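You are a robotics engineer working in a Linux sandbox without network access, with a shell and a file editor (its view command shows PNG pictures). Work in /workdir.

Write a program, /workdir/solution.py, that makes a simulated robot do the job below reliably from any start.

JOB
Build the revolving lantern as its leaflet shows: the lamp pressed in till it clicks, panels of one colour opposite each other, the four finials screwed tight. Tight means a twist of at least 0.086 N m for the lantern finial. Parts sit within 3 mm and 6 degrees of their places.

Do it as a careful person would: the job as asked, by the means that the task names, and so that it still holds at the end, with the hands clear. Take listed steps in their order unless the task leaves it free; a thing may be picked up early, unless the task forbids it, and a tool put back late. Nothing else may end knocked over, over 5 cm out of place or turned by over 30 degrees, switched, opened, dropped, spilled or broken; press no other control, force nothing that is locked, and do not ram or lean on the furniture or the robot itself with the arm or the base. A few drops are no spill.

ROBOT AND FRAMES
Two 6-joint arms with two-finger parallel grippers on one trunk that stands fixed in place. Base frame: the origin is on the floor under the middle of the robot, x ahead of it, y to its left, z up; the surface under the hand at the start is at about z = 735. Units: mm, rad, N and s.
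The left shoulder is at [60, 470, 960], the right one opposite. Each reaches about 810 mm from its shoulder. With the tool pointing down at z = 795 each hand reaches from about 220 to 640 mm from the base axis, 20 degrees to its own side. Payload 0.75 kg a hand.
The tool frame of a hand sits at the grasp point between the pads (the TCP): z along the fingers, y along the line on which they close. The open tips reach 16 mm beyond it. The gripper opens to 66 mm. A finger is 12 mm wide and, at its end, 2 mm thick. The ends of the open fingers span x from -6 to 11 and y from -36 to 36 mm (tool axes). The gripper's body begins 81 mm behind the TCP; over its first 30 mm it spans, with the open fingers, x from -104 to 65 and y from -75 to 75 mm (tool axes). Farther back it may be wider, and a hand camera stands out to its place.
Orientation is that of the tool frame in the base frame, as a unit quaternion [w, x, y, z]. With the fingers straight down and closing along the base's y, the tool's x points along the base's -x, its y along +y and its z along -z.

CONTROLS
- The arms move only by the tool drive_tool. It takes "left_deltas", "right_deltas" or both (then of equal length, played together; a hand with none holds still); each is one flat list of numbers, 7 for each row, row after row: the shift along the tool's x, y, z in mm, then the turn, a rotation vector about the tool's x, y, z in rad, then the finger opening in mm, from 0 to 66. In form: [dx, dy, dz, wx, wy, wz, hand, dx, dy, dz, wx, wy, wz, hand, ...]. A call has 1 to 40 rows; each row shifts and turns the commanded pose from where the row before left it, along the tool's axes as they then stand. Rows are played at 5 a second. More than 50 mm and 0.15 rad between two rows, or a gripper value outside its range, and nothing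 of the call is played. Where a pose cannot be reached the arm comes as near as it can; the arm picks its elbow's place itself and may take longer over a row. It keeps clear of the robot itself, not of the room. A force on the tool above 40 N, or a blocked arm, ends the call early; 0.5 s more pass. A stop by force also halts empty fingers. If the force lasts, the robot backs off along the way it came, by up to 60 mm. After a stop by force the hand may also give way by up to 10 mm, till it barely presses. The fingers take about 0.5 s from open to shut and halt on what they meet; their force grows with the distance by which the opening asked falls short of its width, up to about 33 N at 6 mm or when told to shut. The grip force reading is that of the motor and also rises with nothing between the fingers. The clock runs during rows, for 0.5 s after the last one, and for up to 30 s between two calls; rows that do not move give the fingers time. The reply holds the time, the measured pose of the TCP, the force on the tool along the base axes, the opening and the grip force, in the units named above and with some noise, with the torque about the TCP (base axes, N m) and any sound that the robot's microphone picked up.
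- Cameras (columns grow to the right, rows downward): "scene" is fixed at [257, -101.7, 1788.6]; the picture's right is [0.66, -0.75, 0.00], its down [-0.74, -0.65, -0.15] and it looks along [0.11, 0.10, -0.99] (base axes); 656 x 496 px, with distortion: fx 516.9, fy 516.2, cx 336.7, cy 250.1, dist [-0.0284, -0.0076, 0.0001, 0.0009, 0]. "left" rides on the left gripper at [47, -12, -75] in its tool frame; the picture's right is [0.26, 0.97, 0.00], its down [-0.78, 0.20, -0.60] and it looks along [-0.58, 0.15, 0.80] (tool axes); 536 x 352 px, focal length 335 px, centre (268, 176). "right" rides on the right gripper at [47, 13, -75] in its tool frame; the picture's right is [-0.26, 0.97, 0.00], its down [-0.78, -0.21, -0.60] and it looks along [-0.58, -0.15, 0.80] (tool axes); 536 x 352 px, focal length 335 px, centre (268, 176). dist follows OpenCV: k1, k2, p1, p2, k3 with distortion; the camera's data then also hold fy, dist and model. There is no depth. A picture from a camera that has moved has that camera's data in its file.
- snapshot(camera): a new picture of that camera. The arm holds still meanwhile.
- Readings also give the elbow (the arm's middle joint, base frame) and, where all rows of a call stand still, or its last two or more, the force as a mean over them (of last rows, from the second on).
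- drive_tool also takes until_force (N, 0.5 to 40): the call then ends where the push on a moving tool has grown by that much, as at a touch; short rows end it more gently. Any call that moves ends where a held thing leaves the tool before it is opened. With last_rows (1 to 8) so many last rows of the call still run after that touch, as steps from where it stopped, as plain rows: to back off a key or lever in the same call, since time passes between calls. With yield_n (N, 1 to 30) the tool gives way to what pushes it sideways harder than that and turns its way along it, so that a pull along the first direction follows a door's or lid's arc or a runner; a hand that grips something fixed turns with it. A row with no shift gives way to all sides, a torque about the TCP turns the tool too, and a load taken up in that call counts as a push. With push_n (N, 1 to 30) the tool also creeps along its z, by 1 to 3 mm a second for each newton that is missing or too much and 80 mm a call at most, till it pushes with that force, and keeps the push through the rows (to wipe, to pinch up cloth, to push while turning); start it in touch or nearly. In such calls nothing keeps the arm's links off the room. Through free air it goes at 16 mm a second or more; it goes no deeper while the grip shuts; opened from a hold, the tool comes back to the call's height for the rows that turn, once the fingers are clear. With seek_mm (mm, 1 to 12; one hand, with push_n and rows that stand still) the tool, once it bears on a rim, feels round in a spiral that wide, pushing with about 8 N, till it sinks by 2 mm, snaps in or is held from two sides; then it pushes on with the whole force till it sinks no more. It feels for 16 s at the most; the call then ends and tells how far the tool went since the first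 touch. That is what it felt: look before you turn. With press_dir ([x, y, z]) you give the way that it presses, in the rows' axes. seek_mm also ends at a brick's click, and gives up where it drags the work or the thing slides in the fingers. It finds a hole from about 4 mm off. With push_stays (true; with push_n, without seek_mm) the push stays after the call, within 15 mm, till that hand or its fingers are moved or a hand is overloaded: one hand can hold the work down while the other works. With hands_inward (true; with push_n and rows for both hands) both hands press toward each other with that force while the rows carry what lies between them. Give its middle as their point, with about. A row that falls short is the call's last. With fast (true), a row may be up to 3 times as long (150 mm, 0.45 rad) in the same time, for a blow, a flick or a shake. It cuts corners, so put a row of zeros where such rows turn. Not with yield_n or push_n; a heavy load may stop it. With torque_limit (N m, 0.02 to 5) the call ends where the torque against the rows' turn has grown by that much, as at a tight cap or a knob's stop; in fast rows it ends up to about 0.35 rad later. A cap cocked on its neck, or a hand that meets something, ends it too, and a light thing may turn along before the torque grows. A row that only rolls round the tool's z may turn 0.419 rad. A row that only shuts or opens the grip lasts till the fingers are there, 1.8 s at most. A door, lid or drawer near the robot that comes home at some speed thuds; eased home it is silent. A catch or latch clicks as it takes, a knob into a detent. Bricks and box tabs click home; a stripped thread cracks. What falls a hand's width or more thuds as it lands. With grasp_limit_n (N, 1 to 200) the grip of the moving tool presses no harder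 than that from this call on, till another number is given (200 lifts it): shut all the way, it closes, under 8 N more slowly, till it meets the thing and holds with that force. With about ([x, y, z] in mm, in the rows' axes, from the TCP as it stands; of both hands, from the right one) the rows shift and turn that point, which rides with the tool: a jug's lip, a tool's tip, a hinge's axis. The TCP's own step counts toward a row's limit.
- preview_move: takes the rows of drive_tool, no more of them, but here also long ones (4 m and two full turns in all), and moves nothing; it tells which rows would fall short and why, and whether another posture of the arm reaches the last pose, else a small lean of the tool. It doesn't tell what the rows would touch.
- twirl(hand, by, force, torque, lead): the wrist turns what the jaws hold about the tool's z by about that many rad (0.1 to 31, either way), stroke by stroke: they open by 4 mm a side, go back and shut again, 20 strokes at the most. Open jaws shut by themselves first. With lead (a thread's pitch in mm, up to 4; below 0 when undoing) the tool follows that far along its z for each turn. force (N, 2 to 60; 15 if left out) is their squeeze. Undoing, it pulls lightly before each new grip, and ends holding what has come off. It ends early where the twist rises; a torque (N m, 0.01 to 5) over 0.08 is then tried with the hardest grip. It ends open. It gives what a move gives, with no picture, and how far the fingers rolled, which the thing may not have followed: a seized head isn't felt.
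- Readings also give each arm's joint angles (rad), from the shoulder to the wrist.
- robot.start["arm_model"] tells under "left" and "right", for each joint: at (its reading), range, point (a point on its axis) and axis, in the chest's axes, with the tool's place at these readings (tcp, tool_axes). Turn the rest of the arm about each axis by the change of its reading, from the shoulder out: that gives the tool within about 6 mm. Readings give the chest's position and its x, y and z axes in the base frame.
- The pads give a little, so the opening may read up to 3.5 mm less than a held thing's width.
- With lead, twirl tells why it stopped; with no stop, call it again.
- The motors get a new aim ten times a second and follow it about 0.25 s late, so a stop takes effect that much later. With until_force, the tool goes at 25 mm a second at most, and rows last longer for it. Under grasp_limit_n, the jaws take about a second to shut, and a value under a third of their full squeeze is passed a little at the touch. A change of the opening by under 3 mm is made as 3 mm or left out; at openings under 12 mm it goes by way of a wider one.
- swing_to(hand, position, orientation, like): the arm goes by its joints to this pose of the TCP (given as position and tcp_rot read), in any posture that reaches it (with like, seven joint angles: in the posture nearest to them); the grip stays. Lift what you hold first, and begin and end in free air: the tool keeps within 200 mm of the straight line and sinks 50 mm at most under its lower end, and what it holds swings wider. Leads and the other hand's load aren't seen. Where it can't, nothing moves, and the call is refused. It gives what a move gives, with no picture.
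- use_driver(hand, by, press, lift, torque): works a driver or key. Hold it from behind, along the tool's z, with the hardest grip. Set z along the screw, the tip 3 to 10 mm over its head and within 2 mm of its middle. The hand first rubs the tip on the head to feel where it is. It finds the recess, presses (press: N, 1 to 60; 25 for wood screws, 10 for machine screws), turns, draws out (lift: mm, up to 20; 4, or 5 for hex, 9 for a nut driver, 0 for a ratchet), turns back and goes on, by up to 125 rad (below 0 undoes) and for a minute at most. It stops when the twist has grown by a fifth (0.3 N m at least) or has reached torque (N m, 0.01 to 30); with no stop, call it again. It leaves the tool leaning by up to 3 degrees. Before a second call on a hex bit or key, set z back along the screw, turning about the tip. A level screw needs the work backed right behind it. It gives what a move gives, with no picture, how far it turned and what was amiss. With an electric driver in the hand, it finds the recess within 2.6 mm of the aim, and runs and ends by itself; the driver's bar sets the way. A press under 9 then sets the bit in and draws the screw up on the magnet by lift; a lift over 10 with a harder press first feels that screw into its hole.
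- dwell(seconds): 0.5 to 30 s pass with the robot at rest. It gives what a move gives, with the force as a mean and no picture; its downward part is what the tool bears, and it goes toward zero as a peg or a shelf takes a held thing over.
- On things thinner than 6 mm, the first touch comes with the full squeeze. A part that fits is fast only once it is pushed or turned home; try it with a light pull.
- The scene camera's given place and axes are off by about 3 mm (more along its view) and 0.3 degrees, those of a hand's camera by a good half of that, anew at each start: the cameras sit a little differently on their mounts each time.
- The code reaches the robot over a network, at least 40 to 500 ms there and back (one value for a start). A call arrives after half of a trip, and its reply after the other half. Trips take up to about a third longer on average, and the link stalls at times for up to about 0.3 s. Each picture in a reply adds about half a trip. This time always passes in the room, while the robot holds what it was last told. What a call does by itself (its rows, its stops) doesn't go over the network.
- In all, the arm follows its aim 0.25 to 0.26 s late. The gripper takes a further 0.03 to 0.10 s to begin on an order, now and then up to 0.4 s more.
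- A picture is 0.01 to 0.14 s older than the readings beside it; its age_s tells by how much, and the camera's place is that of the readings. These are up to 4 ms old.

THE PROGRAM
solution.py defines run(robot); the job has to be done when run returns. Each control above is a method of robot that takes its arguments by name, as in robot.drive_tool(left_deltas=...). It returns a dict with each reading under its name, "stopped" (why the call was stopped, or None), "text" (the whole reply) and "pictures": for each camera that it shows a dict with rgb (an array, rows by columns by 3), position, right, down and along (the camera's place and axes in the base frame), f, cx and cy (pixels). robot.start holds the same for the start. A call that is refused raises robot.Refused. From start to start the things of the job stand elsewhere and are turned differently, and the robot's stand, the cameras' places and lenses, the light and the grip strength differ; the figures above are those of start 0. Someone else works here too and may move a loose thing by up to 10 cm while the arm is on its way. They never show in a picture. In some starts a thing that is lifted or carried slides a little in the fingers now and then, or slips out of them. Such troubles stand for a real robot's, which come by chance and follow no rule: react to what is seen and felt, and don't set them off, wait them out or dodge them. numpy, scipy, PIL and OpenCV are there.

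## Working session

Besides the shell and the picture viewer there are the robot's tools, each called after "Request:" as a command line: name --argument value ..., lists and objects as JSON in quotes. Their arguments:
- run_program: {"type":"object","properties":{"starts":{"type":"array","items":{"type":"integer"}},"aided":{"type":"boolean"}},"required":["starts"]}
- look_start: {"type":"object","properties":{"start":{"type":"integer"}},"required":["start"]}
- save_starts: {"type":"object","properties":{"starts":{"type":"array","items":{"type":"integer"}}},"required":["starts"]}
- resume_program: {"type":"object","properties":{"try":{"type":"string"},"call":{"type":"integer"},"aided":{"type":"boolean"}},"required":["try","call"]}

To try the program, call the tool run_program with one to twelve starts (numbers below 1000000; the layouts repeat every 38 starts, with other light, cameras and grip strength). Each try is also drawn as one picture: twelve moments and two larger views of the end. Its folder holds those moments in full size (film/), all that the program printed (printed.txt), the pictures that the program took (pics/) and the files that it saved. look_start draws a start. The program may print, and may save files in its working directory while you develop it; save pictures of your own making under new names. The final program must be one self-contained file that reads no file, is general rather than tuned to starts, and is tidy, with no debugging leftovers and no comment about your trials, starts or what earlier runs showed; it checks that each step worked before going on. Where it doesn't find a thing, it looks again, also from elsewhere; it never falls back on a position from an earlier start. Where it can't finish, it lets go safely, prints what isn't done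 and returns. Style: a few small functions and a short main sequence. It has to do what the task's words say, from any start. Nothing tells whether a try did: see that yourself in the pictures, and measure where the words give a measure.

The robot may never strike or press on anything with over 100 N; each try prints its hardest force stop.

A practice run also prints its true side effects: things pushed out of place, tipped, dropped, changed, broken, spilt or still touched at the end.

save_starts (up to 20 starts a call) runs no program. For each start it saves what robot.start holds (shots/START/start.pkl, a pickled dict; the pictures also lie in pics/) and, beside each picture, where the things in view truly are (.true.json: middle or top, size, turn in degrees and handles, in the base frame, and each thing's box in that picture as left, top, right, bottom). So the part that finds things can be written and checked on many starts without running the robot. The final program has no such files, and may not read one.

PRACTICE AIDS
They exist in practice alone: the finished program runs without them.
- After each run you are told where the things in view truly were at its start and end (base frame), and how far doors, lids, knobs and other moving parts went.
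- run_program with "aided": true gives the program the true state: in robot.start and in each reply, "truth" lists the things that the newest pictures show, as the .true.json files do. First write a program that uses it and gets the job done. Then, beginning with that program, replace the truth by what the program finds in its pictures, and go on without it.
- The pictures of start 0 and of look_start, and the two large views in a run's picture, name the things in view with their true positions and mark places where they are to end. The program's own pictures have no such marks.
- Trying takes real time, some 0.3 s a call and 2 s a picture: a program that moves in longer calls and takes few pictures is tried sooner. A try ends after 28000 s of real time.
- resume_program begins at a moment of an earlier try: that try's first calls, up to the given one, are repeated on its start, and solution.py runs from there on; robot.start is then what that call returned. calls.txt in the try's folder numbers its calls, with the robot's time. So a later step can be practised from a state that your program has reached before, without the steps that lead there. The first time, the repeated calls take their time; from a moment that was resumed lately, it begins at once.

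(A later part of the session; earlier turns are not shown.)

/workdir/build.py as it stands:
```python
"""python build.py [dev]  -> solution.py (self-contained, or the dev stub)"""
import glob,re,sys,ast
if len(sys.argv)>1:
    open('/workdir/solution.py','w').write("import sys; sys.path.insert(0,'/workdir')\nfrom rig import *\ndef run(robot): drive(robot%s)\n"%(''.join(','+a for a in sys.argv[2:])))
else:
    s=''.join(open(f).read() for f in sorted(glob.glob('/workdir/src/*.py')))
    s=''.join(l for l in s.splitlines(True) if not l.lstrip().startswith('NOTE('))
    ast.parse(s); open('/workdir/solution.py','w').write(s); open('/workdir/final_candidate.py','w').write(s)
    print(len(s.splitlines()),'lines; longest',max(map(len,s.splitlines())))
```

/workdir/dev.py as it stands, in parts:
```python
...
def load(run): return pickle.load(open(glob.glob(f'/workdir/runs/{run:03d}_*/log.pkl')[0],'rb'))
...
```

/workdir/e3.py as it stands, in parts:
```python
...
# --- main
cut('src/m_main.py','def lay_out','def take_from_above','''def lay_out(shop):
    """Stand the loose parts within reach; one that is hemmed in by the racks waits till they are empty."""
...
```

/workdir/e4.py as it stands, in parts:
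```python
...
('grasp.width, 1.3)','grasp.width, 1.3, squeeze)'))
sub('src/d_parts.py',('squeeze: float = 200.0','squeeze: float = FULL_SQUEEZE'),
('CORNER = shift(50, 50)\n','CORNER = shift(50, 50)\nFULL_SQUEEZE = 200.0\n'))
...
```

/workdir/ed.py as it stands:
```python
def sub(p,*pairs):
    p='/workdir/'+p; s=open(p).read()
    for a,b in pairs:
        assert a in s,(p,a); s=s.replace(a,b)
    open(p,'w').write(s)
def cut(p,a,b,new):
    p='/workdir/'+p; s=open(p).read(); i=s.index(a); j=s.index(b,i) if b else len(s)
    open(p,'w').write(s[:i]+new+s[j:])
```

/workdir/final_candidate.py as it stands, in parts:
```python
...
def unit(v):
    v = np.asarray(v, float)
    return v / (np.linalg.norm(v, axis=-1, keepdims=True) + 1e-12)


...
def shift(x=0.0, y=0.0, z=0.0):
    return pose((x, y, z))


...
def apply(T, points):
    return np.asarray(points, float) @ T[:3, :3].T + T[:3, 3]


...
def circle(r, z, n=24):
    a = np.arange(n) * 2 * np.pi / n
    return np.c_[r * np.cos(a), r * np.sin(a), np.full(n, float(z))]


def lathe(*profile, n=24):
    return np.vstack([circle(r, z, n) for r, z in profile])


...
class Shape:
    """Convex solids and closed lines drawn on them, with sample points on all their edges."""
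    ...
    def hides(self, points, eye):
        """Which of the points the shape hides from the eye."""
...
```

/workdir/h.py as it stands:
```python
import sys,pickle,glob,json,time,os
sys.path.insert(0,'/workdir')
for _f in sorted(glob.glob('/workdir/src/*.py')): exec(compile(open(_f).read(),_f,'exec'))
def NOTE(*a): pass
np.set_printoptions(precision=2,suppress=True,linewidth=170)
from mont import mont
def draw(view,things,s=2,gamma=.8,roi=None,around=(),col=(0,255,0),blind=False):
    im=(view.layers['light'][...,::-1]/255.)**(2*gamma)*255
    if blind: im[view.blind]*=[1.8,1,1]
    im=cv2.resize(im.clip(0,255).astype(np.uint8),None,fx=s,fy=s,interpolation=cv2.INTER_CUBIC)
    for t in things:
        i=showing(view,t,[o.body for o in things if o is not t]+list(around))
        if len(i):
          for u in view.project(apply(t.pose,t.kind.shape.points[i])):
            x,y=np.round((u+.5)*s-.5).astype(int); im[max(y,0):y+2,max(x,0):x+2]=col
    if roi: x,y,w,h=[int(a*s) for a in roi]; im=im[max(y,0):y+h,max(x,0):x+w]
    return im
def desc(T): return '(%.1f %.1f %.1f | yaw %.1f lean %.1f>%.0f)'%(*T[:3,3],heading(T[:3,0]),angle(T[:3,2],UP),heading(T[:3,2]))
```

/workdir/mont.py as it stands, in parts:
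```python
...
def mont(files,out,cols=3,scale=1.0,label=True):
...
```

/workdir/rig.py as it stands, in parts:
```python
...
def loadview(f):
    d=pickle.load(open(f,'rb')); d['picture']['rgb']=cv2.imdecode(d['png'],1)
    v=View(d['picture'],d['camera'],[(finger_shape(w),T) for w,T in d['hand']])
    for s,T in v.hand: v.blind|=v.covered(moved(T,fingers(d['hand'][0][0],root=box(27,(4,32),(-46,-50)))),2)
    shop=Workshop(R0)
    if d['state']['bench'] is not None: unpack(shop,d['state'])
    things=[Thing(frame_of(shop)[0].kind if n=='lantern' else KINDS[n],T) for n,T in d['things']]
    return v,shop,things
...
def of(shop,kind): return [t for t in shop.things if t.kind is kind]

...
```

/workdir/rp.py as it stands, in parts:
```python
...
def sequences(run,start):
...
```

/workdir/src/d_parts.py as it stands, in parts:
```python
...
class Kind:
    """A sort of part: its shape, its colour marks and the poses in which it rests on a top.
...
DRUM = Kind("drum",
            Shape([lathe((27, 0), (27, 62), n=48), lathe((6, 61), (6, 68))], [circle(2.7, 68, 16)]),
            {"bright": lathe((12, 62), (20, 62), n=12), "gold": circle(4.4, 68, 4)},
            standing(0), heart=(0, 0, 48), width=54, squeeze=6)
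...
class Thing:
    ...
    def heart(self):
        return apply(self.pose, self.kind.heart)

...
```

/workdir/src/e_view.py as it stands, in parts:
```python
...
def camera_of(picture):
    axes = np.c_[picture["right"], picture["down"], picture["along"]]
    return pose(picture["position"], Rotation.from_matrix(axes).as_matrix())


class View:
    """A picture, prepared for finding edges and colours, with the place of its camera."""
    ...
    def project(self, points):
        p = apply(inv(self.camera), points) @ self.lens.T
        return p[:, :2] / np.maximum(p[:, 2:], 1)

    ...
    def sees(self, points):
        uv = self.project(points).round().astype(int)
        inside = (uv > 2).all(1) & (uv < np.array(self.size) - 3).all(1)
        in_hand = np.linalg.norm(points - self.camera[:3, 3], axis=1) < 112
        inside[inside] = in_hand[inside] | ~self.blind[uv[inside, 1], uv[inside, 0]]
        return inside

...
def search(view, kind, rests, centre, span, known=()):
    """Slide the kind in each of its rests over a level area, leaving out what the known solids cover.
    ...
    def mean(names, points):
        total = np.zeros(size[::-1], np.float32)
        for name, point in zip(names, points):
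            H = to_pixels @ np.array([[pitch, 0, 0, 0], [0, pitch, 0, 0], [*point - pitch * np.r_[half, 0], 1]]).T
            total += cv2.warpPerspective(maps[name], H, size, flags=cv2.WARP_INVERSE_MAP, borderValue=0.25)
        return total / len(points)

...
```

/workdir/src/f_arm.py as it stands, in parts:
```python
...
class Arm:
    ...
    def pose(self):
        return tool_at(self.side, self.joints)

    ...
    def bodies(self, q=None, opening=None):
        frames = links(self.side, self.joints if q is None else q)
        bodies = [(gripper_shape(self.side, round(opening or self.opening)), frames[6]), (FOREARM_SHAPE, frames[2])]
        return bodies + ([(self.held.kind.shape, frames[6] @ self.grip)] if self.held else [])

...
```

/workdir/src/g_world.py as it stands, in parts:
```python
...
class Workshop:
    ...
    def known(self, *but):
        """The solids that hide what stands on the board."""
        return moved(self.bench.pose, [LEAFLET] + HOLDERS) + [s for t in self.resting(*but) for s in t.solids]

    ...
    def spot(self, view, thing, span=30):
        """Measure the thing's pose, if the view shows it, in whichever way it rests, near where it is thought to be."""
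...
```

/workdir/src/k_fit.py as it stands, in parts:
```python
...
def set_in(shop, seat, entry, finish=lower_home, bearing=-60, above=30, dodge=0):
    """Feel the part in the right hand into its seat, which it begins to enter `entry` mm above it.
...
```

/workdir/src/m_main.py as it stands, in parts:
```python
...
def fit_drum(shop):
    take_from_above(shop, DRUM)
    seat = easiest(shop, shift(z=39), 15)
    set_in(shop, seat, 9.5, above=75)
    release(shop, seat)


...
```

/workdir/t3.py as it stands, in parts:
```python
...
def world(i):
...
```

View /workdir/v/a.png

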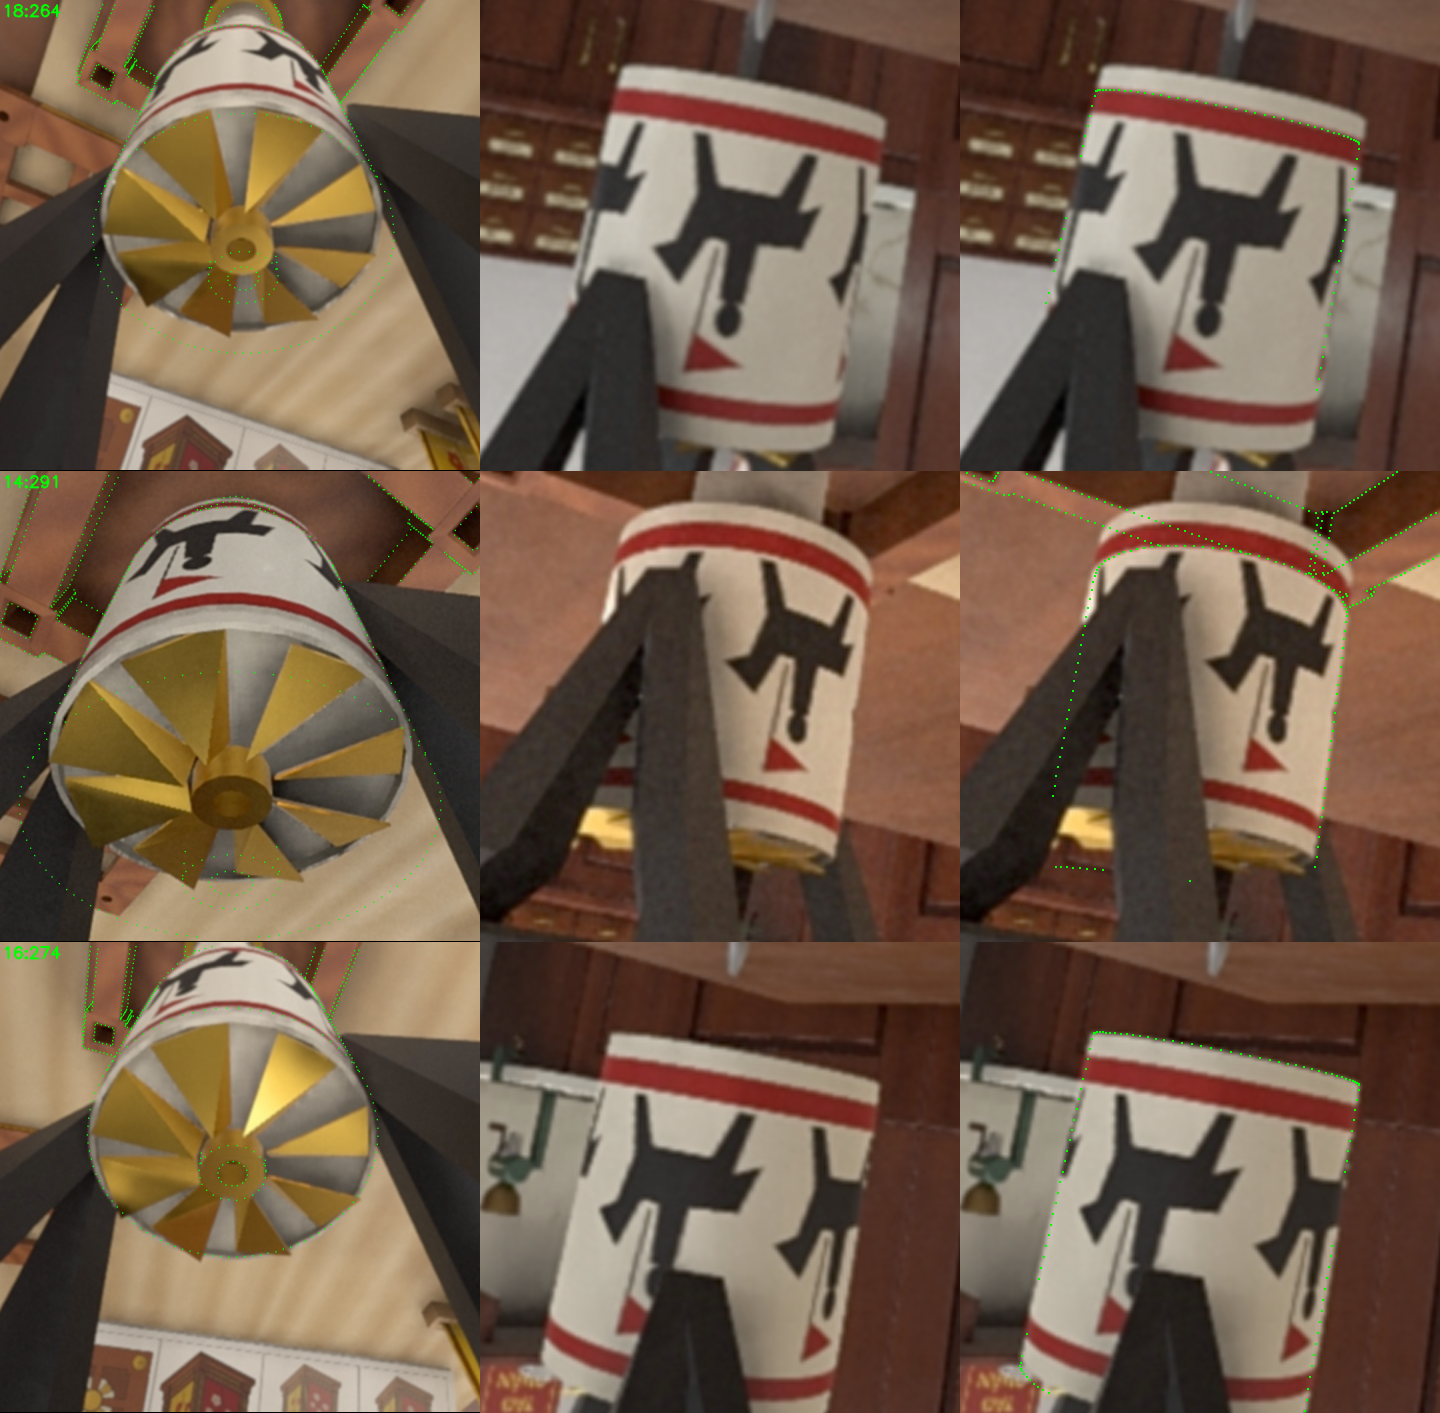

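```bash
cd /workdir && python - <<'EOF'
from rig import *
zs=np.arange(-3,66,.25)
for f in ['031_start16/v/0275_drum','031_start10/v/0301_drum','031_start11/v/0307_drum','031_start20/v/0342_drum','031_start9/v/0265_drum','031_start9/v/0264_drum','031_start11/v/0306_drum']:
    v,shop,th=loadview('runs/'+f+'.pkl'); d=th[0]; eye=apply(inv(d.pose),v.camera[:3,3]); a0=np.arctan2(eye[1],eye[0])
    rgb=v.picture['rgb'].astype(np.float32); red=np.log(rgb[...,0]+6)-np.log(rgb[...,1]+6); prof=[]
    for a in a0+np.linspace(-.9,.9,25):
        uv=v.project(apply(d.pose,np.c_[0*zs+27*np.cos(a),0*zs+27*np.sin(a),zs])).astype(np.float32)
        prof.append(cv2.remap(red,uv[None],None,cv2.INTER_LINEAR)[0])
    p=np.percentile(prof,60,axis=0); m=p>(.1+p.max())/2
    print(f,zs[1:][m[1:]!=m[:-1]]-.12)
EOF
grep -l "find_loose_parts\|wide_views\|candidates" t*.py g*.py; cat t2.py | head -30
```

```text
031_start16/v/0275_drum [ 4.88  9.38 53.38 56.13]
031_start10/v/0301_drum [ 5.13  9.13 53.63 56.38]
031_start11/v/0307_drum [ 4.38  9.38 52.88 55.63]
031_start20/v/0342_drum [ 4.88  9.38 53.88 56.63]
031_start9/v/0265_drum [ 4.63  9.38 53.63 56.63]
031_start9/v/0264_drum [ 5.13  9.63 58.13 61.63]
031_start11/v/0306_drum [58.13 60.88]
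from h import *
import dev
for h in MOUNT: print(gap(MOUNT[h],dev.MOUNT[h])*[1,1,1,57,57,57])
L=dev.load(6)
for l in L[:40:8]:
    h=l['cam']; q=dev.joints(l['r'],h); print(q-joints_for(h,tool_at(h,q)), np.degrees(lag(h,q,0)), dev.grav(h,q)*[0,-.175,-.095,-.6,-.4,0])
s=pickle.load(open(f'shots/0/start.pkl','rb'))
for h in ('left','right'):
    print(h,[np.round(j['range'],2).tolist() for j in (s['arm_model'][h]['joints'] if 'joints' in s['arm_model'][h] else s['arm_model'][h])])
```

```bash
cd /workdir && python - <<'EOF'
from rig import *
ims=[]
for f in ['031_start9/v/0264_drum','031_start9/v/0265_drum','031_start11/v/0306_drum','031_start11/v/0307_drum']:
    v,shop,th=loadview('runs/'+f+'.pkl'); d=th[0]
    K=Kind('d',Shape(DRUM.shape.solids,[circle(27,z,48) for z in (4.8,9.3,53.5,56.3)]+[circle(2.7,68,16)],spacing=3),{},[])
    u=v.project(apply(d.pose,[(0,0,40)]))[0]; x,y=np.clip(u-(115,115),0,np.array(v.size)-230)
    ims.append(draw(v,[Thing(K,d.pose)],3,roi=(x,y,230,200)))
mont(ims,'v/a.png',2)
EOF
```

```text
(no output)
```

View /workdir/v/a.png

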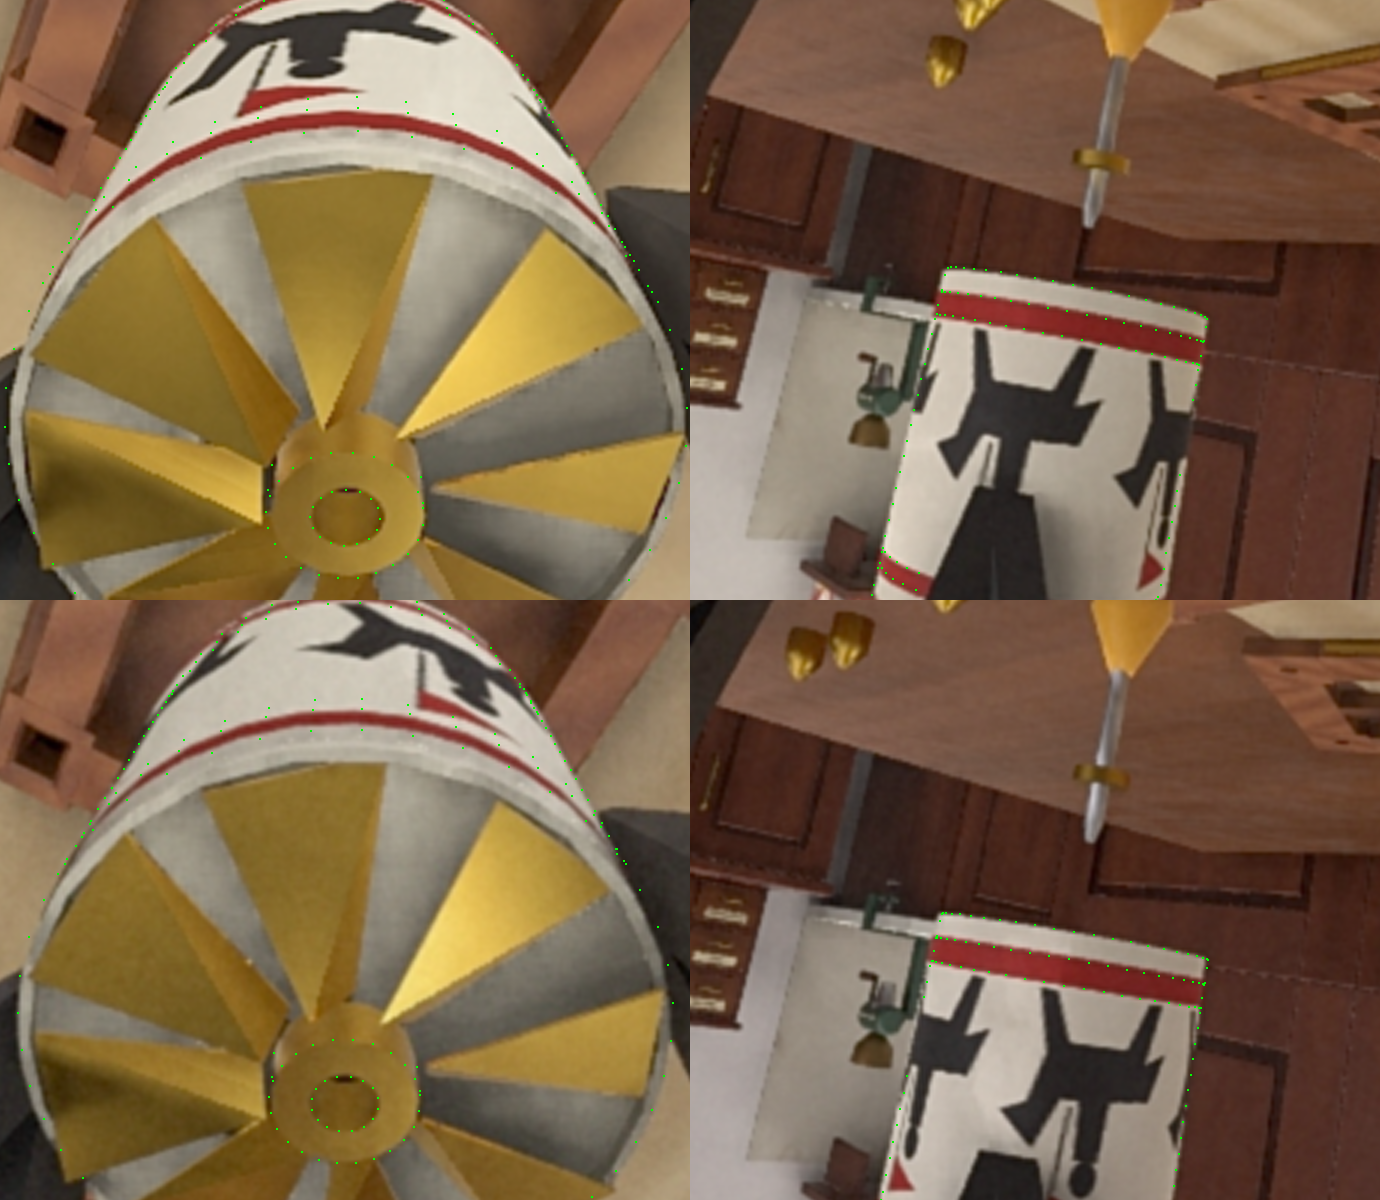

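```bash
cd /workdir && cat > t15.py <<'EOF'
from rp import *
import multiprocessing as mp
cv2.setNumThreads(1)
pairs=[]
for s in (9,10,11,12,14,15,16,18,19,20):
    q=[q for q in sequences(31,s) if q[0]==4]
    if q: pairs+=q[-1][1][:2]
D=[]
for fo,fs in pairs:
    vo,shop,th=loadview(fo); vs,_,_=loadview(fs); vs.hand+=shop.right.bodies()[:1]
    D.append((vo,vs,th,shop))
print([round(d[3].right.width,1) for d in D])
names='R H b0 b1 t0 t1 hub rh ri wall'.split()
def kind(p):
    R,H,b0,b1,t0,t1,hub,rh,ri,wall=p
    return Kind('drum',Shape([lathe((R,0),(R,H),n=48),lathe((rh,H-1),(rh,hub))],[circle(R,z,48) for z in (b0,b1,t0,t1)]+[circle(ri,hub,16),circle(R-wall,H,48)]),{},[])
def fit(p,poses=None):
    K=kind(p); out=[]
    for i,(vo,vs,th,shop) in enumerate(D):
        t=Thing(K,th[0].pose if poses is None else poses[i]); L=Thing(th[1].kind,th[1].pose); cam=vs.camera
        f,_=_r([vo,vs],[(t,shop.right.pose,(1.5,1,2,.5,1.7,.1)),(L,pose(L.heart),(.01,)*6)],[],(3,2,2,1.5,1.5)); vs.camera=cam
        out.append((f[0],t.pose))
    return out
def profile(p,poses):
    # mean edge strength as each parameter varies
    R,H,b0,b1,t0,t1,hub,rh,ri,wall=p; K=kind(p); res={}
    def ring(v,T,r,z,dr,dz,around):
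        P=circle(r,z,90); eye=apply(inv(T),v.camera[:3,3]); ok=~K.shape.hides(P*(1.004,1.004,1)+(0,0,.2*(z>=H)),eye)&v.sees(apply(T,P))
        for sh,at in v.hand: ok&=~sh.hides(apply(inv(at)@T,P),apply(inv(at),v.camera[:3,3]))
        if ok.sum()<5: return None
        P=P[ok]; rad=unit(P*(1,1,0)); ds=np.arange(-5,5.01,.25)
        uv=np.array([v.project(apply(T,P+d*(dr*rad+dz*UP))) for d in ds]).astype(np.float32)
        pr=cv2.remap(v.layers['light'],uv,None,cv2.INTER_LINEAR)
        return np.minimum(np.linalg.norm(pr[2:]-pr[:-2],axis=2),25).mean(1)
    ds=np.arange(-5,5.01,.25)[1:-1]
    for nm,(r,z,dr,dz) in dict(bot=(R,5,0,1),bot2=(R,9,0,1),top=(R,53,0,1),top2=(R,59,0,1),rim=(R,H,1,0),hub=(4,hub,1,0)).items():
        for k in (0,1):
            P=[ring(d[k],T,r,z,dr,dz,0) for d,T in zip(D,poses)]; P=[x for x in P if x is not None]
            if P:
                m=np.mean(P,0); pk=[i for i in range(1,len(m)-1) if m[i]>m[i-1] and m[i]>=m[i+1] and m[i]>m.max()*.4]
                print('  ',nm,'own side'.split()[k],[(float((r if dr else z)+ds[i]),int(m[i])) for i in pk])
for p in eval(sys.argv[1]):
    o=fit(p); print(p,'share %.3f'%np.mean([f for f,_ in o]),'grip',np.mean([gap(np.eye(4),inv(d[3].right.pose)@T@shift(z=62)@inv(inv(d[3].right.pose)@d[2][0].pose@shift(z=62)))[3:]*57 for d,(f,T) in zip(D,o)],0),np.mean([apply(inv(d[3].right.pose)@T,(0,0,60))-apply(inv(d[3].right.pose)@d[2][0].pose,(0,0,60)) for d,(f,T) in zip(D,o)],0)); profile(p,[T for _,T in o])
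EOF
python t15.py "[(27,62,4.8,9.3,53.5,56.3,68,6,2.7,1.5),(26.5,62,4.8,9.3,53.5,56.3,68,6,2.7,1.2)]"
```

```text
[53.1, 53.1, 51.2, 51.2, 52.4, 52.4, 52.9, 52.9, 52.9, 52.9, 51.0, 51.0, 51.5, 51.5, 52.5, 52.5, 51.2, 51.2]Traceback (most recent call last):
  File "/workdir/t15.py", line 43, in <module>
    o=fit(p); print(p,'share %.3f'%np.mean([f for f,_ in o]),'grip',np.mean([gap(np.eye(4),inv(d[3].right.pose)@T@shift(z=62)@inv(inv(d[3].right.pose)@d[2][0].pose@shift(z=62)))[3:]*57 for d,(f,T) in zip(D,o)],0),np.mean([apply(inv(d[3].right.pose)@T,(0,0,60))-apply(inv(d[3].right.pose)@d[2][0].pose,(0,0,60)) for d,(f,T) in zip(D,o)],0)); profile(p,[T for _,T in o])
  File "/workdir/t15.py", line 21, in fit
    f,_=_r([vo,vs],[(t,shop.right.pose,(1.5,1,2,.5,1.7,.1)),(L,pose(L.heart),(.01,)*6)],[],(3,2,2,1.5,1.5)); vs.camera=cam
        ^^
NameError: name '_r' is not defined. Did you mean: '_'?
```

```bash
cd /workdir && sed -i 's/f,_=_r(/f,_=h.refine(/' t15.py && python t15.py "[(27,62,4.8,9.3,53.5,56.3,68,6,2.7,1.5),(26.5,62,4.8,9.3,53.5,56.3,68,6,2.7,1.2)]"
```

```text
[53.1, 53.1, 51.2, 51.2, 52.4, 52.4, 52.9, 52.9, 52.9, 52.9, 51.0, 51.0, 51.5, 51.5, 52.5, 52.5, 51.2, 51.2]
(27, 62, 4.8, 9.3, 53.5, 56.3, 68, 6, 2.7, 1.5) share 0.688 grip [-0.07  0.81  0.  ] [-0.64 -0.06 -0.51]
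   bot own [(1.5, 7), (5.0, 8), (9.5, 10)]
   bot side [(4.5, 23), (9.0, 23)]
   bot2 own [(5.0, 8), (9.5, 11)]
   bot2 side [(4.5, 23), (9.0, 23)]
   top own [(56.0, 15)]
   top side [(53.0, 22), (56.5, 20)]
   top2 own [(56.0, 15), (58.75, 12)]
   top2 side [(56.5, 19), (61.0, 19)]
   rim own [(25.5, 19), (26.5, 17)]
   rim side [(26.75, 15), (29.75, 7), (31.25, 6)]
   hub own [(2.0, 11), (5.5, 10), (6.25, 10), (8.25, 7)]
(26.5, 62, 4.8, 9.3, 53.5, 56.3, 68, 6, 2.7, 1.2) share 0.691 grip [-0.04  0.93 -0.  ] [-0.42 -0.09 -0.35]
   bot own [(1.25, 7), (5.5, 8), (6.5, 7), (9.0, 9)]
   bot side [(4.25, 23), (9.0, 23)]
   bot2 own [(5.5, 8), (9.0, 9), (13.25, 4)]
   bot2 side [(9.0, 23)]
   top own [(53.75, 18), (57.25, 16)]
   top side [(53.25, 21), (56.25, 20)]
   top2 own [(57.25, 16)]
   top2 side [(56.5, 19), (61.5, 19)]
   rim own [(25.5, 18), (26.5, 18)]
   rim side [(26.5, 15), (27.0, 16), (29.5, 7)]
   hub own [(2.25, 13), (5.5, 12), (8.5, 8)]
```

```bash
cd /workdir && cat > e5.py <<'EOF'
from ed import *
sub('src/d_parts.py',
('''            Shape([lathe((27, 0), (27, 62), n=48), lathe((6, 61), (6, 68))], [circle(2.7, 68, 16)]),
''','''            Shape([lathe((26.7, 0), (26.7, 61.5), n=48), lathe((5.8, 61), (5.8, 68))],
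                  [circle(2.4, 68, 16)] + [circle(26.7, z, 48) for z in (4.5, 9.1, 53.2, 56.4)]),
'''))
sub('src/m_main.py',('set_in(shop, seat, 9.5, above=75)','set_in(shop, seat, 12, above=72)'))
EOF
python e5.py; cat > t16.py <<'EOF'
from t3 import *
OLD=Kind("drum",Shape([lathe((27, 0), (27, 62), n=48), lathe((6, 61), (6, 68))], [circle(2.7, 68, 16)]),DRUM.marks,DRUM.rests,heart=DRUM.heart)
for i in range(38):
    shop=world(i); d=[t for t in shop.things if t.kind is DRUM][0]; p=pickle.load(open('shots/%d/start.pkl'%i,'rb'))['pictures']['scene']; v=View(p,camera_of(p))
    shop.things=shop.things[:9]; o=[]
    for K in (OLD,DRUM):
        r=search(v,K,K.rests,np.array([480,-60,744.]),(260,540),shop.known())
        o.append('%.2f %.2f e%3.0f'%(r[0][0],r[1][0],np.linalg.norm(r[0][1][:2,3]-d.pose[:2,3])))
    print(i,*o,sep=' | ',end='\n' if i%2 else '      ')
EOF
python t16.py; python rp.py 31 "[9,10,11,12,14,15,16,18,19,20]" "[4]"; python - <<'EOF'
import sys; sys.path.insert(0,'/workdir')
from rp import *
for s,step,ok,name,out in pickle.load(open('rp.pkl','rb')):
    print(s,' '.join('%.0f/%.0f(%.2f)'%(o[1][2],o[2][2],o[5][0]) for o in out))
EOF
```

```text
0 | 0.40 0.37 e  8 | 0.41 0.34 e  9      1 | 0.45 0.40 e  6 | 0.43 0.36 e  6
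2 | 0.53 0.43 e  8 | 0.53 0.44 e  8      3 | 0.37 0.37 e327 | 0.37 0.37 e322
4 | 0.37 0.37 e149 | 0.39 0.35 e232      5 | 0.35 0.33 e265 | 0.34 0.30 e265
6 | 0.63 0.49 e  2 | 0.68 0.50 e  2      7 | 0.46 0.33 e  6 | 0.47 0.33 e  6
8 | 0.44 0.44 e288 | 0.43 0.41 e300      9 | 0.49 0.37 e  5 | 0.50 0.38 e  5
10 | 0.41 0.34 e  1 | 0.44 0.35 e  7      11 | 0.38 0.34 e  7 | 0.39 0.36 e  7
12 | 0.42 0.37 e 14 | 0.43 0.40 e 14      13 | 0.49 0.45 e 17 | 0.50 0.49 e 14
14 | 0.35 0.32 e  6 | 0.35 0.33 e  6      15 | 0.39 0.37 e128 | 0.39 0.38 e117
16 | 0.43 0.40 e 10 | 0.44 0.38 e 10      17 | 0.43 0.41 e  9 | 0.44 0.41 e  9
18 | 0.37 0.31 e173 | 0.36 0.30 e173      19 | 0.49 0.33 e 12 | 0.50 0.33 e 12
20 | 0.39 0.38 e  6 | 0.39 0.39 e  6      21 | 0.48 0.38 e  3 | 0.48 0.36 e  3
22 | 0.56 0.36 e  5 | 0.57 0.35 e  5      23 | 0.48 0.39 e  2 | 0.48 0.38 e  2
24 | 0.41 0.35 e  6 | 0.42 0.35 e  6      25 | 0.40 0.39 e350 | 0.37 0.36 e350
26 | 0.36 0.35 e198 | 0.34 0.34 e294      27 | 0.41 0.34 e  7 | 0.41 0.36 e  4
28 | 0.55 0.36 e  8 | 0.55 0.32 e  8      29 | 0.33 0.32 e 84 | 0.35 0.34 e131
30 | 0.46 0.40 e  1 | 0.46 0.38 e  1      31 | 0.42 0.34 e  1 | 0.44 0.34 e  2
32 | 0.42 0.40 e315 | 0.42 0.41 e316      33 | 0.48 0.42 e  7 | 0.49 0.42 e  7
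34 | 0.32 0.31 e270 | 0.33 0.32 e267      35 | 0.46 0.42 e  5 | 0.47 0.41 e  5
36 | 0.41 0.35 e  3 | 0.39 0.35 e  3      37 | 0.52 0.52 e 19 | 0.58 0.51 e 12
drum 18 old rms [1.67 1.14] max 4.9 new rms [1.59 1.18] max 4.0 
    dgrip [1.2  0.14 3.73 0.23 1.87 0.05] dbase [0.18 0.21 0.23 0.11 0.18 0.07] found [0.76 0.77] [0.69 0.65]
9 85/85(0.83) 14/15(0.80) 15/16(0.81) 12/13(0.80) 15/15(0.80) 12/13(0.77) 15/16(0.72) 4/6(0.77)
10 85/85(0.80) 13/15(0.81) 5/6(0.79)
11 90/90(0.80) 12/12(0.79) 3/4(0.80)
14 82/83(0.80) 14/15(0.80) 15/15(0.74) 12/13(0.75) 13/14(0.76) 12/13(0.74) 14/16(0.77) 5/5(0.77)
15 84/84(0.73) 14/15(0.71) 4/5(0.69)
16 88/88(0.72) 11/12(0.71) 3/4(0.74)
18 82/82(0.73) 12/13(0.75) 5/6(0.76)
19 89/89(0.79) 11/12(0.76) 5/6(0.76)
20 91/91(0.73) 12/13(0.75) 13/14(0.78) 12/13(0.72) 12/13(0.77) 14/14(0.74) 5/6(0.73)
```

```bash
cd /workdir && sed -i 's/set_in(shop, seat, 12, above=72)/set_in(shop, seat, 13, above=72)/' src/m_main.py; for s in 9 10 11 12 14 15 16 17 18 19 20; do echo -n "$s: "; sed '/=== STEP 1 /q' runs/031_start$s/log.txt | grep "search.*\(drum\|lamp\|roof\)" | awk '{printf "%s %s %s %s; ",$4,$5,$6,$7}'; sed -n '/=== STEP 1 /{p;q}' runs/031_start$s/log.txt| cut -d']' -f1; done
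```

```text
9: v31 roof 0.73 0.35; v31 drum 0.50 0.35; v31 lamp 0.72 0.38; [31 75s
10: v32 roof 0.74 0.39; v32 drum 0.47 0.32; v32 lamp 0.71 0.42; [32 84s
11: v31 roof 0.74 0.35; v31 drum 0.38 0.33; v31 lamp 0.67 0.40; v33 drum 0.31 0.31; v35 drum 0.62 0.59; [35 90s
12: v31 roof 0.77 0.37; v31 drum 0.49 0.36; v31 lamp 0.43 0.42; v33 lamp 0.38 0.38; v35 lamp 0.40 0.37; v37 lamp 0.29 0.29; v39 lamp 0.29 0.29; v41 lamp 0.37 0.37; v43 lamp 0.80 0.42; [43 124s
14: v32 roof 0.74 0.36; v32 drum 0.45 0.32; v32 lamp 0.72 0.39; v34 drum 0.34 0.28; v36 drum 0.63 0.40; [36 109s
15: v31 roof 0.75 0.35; v31 drum 0.53 0.36; v31 lamp 0.71 0.41; [31 76s
16: v31 roof 0.73 0.47; v31 drum 0.43 0.30; v31 lamp 0.79 0.42; v33 drum 0.51 0.48; [33 85s
17: v31 roof 0.77 0.29; v31 drum 0.47 0.35; v31 lamp 0.70 0.41; [31 73s
18: v32 roof 0.70 0.33; v32 drum 0.41 0.34; v32 lamp 0.48 0.43; v34 drum 0.27 0.26; v36 drum 0.62 0.39; [36 101s
19: v31 roof 0.71 0.39; v31 drum 0.50 0.36; v31 lamp 0.75 0.42; [31 78s
20: v32 roof 0.73 0.34; v32 drum 0.44 0.34; v32 lamp 0.62 0.42; v34 drum 0.28 0.28; v36 drum 0.60 0.57; [36 116s
```

```bash
cd /workdir && ls runs/031_start15/v | grep -E "^01(5[5-9]|6[0-9])"; ls runs/031_start17/v | grep -E "^027"; ls runs/031_start20/v | grep -E "^025"; cat > t17.py <<'EOF'
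from rig import *
ims=[]
for f in sys.argv[1:]:
    r,n=f.split(':'); f=glob.glob('runs/%s/v/%04d_*.pkl'%(r.replace('-','_start'),int(n)))[0]
    v,shop,th=loadview(f); t=min(of(shop,th[0].kind),key=lambda t:np.linalg.norm(t.heart-th[0].heart)); t0=time.time()
    shop.left.held=shop.right.held=None
    ok=shop.spot(v,t); print(f,ok,desc(th[0].pose),desc(t.pose),'%.1fs'%(time.time()-t0))
    u=v.project(t.heart[None])[0]; x,y=np.clip(u-45,0,np.array(v.size)-90)
    ims.append(draw(v,[t],4,roi=(x,y,90,90)))
mont(ims,'v/a.png',4)
EOF
python t17.py 031-15:163 031-15:165 031-17:277 031-20:255
```

```text
0157_bfinial.pkl
0163_bfinial.pkl
0165_bfinial.pkl
0167_blantern.pkl
0169_blamp.pkl
0271_bfinial.pkl
0273_broof.pkl
0275_bdrum.pkl
0277_bfinial.pkl
0279_racks.pkl
0279_sracks.pkl
0253_bfinial.pkl
0255_bfinial.pkl
0257_blantern.pkl
0259_blamp.pkl
runs/031_start15/v/0163_bfinial.pkl True (464.9 -424.9 743.5 | yaw 110.8 lean 89.9>125) (459.3 -416.9 734.5 | yaw -0.9 lean 0.3>-92) 0.4s
runs/031_start15/v/0165_bfinial.pkl True (464.1 -425.2 743.4 | yaw 114.0 lean 89.8>125) (461.0 -420.5 734.0 | yaw -2.7 lean 1.0>104) 0.5s
runs/031_start17/v/0277_bfinial.pkl True (644.4 -114.9 759.2 | yaw 178.7 lean 127.9>-2) (640.5 -113.3 753.3 | yaw -19.1 lean 89.6>-9) 0.6s
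runs/031_start20/v/0255_bfinial.pkl True (390.9 -318.2 743.6 | yaw -0.0 lean 0.2>171) (392.0 -317.4 743.5 | yaw -0.6 lean 0.3>-127) 0.5s
```

View /workdir/v/a.png

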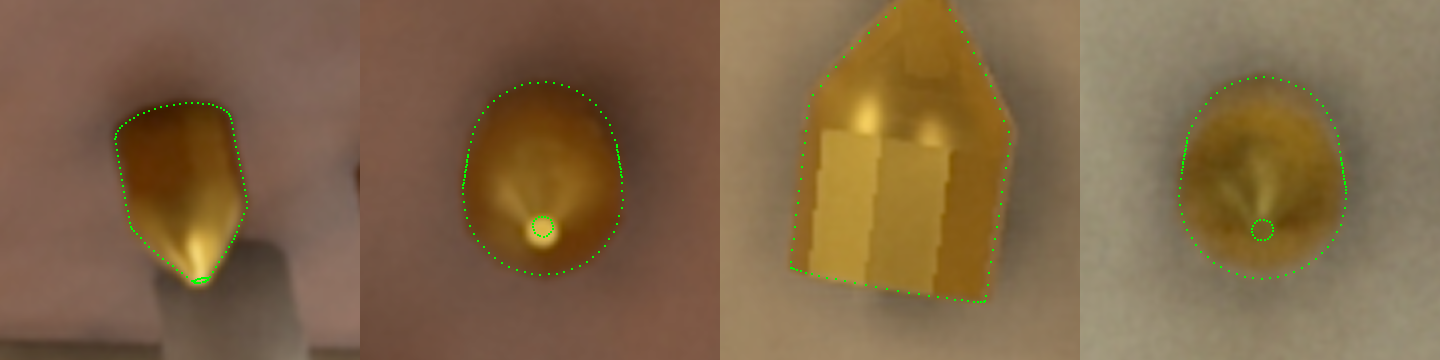

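```bash
cd /workdir && cp -r src old/src032 && python build.py && python lint.py | grep -v "unused local"; python build.py dev && cat solution.py
```

```text
1905 lines; longest 146
shadows leave in hides
shadows run in screw_tight
unused globals {'run'}
unused methods []
long lines [257, 937, 1062, 1158, 1241, 1264, 1850]
import sys; sys.path.insert(0,'/workdir')
from rig import *
def run(robot): drive(robot)
```

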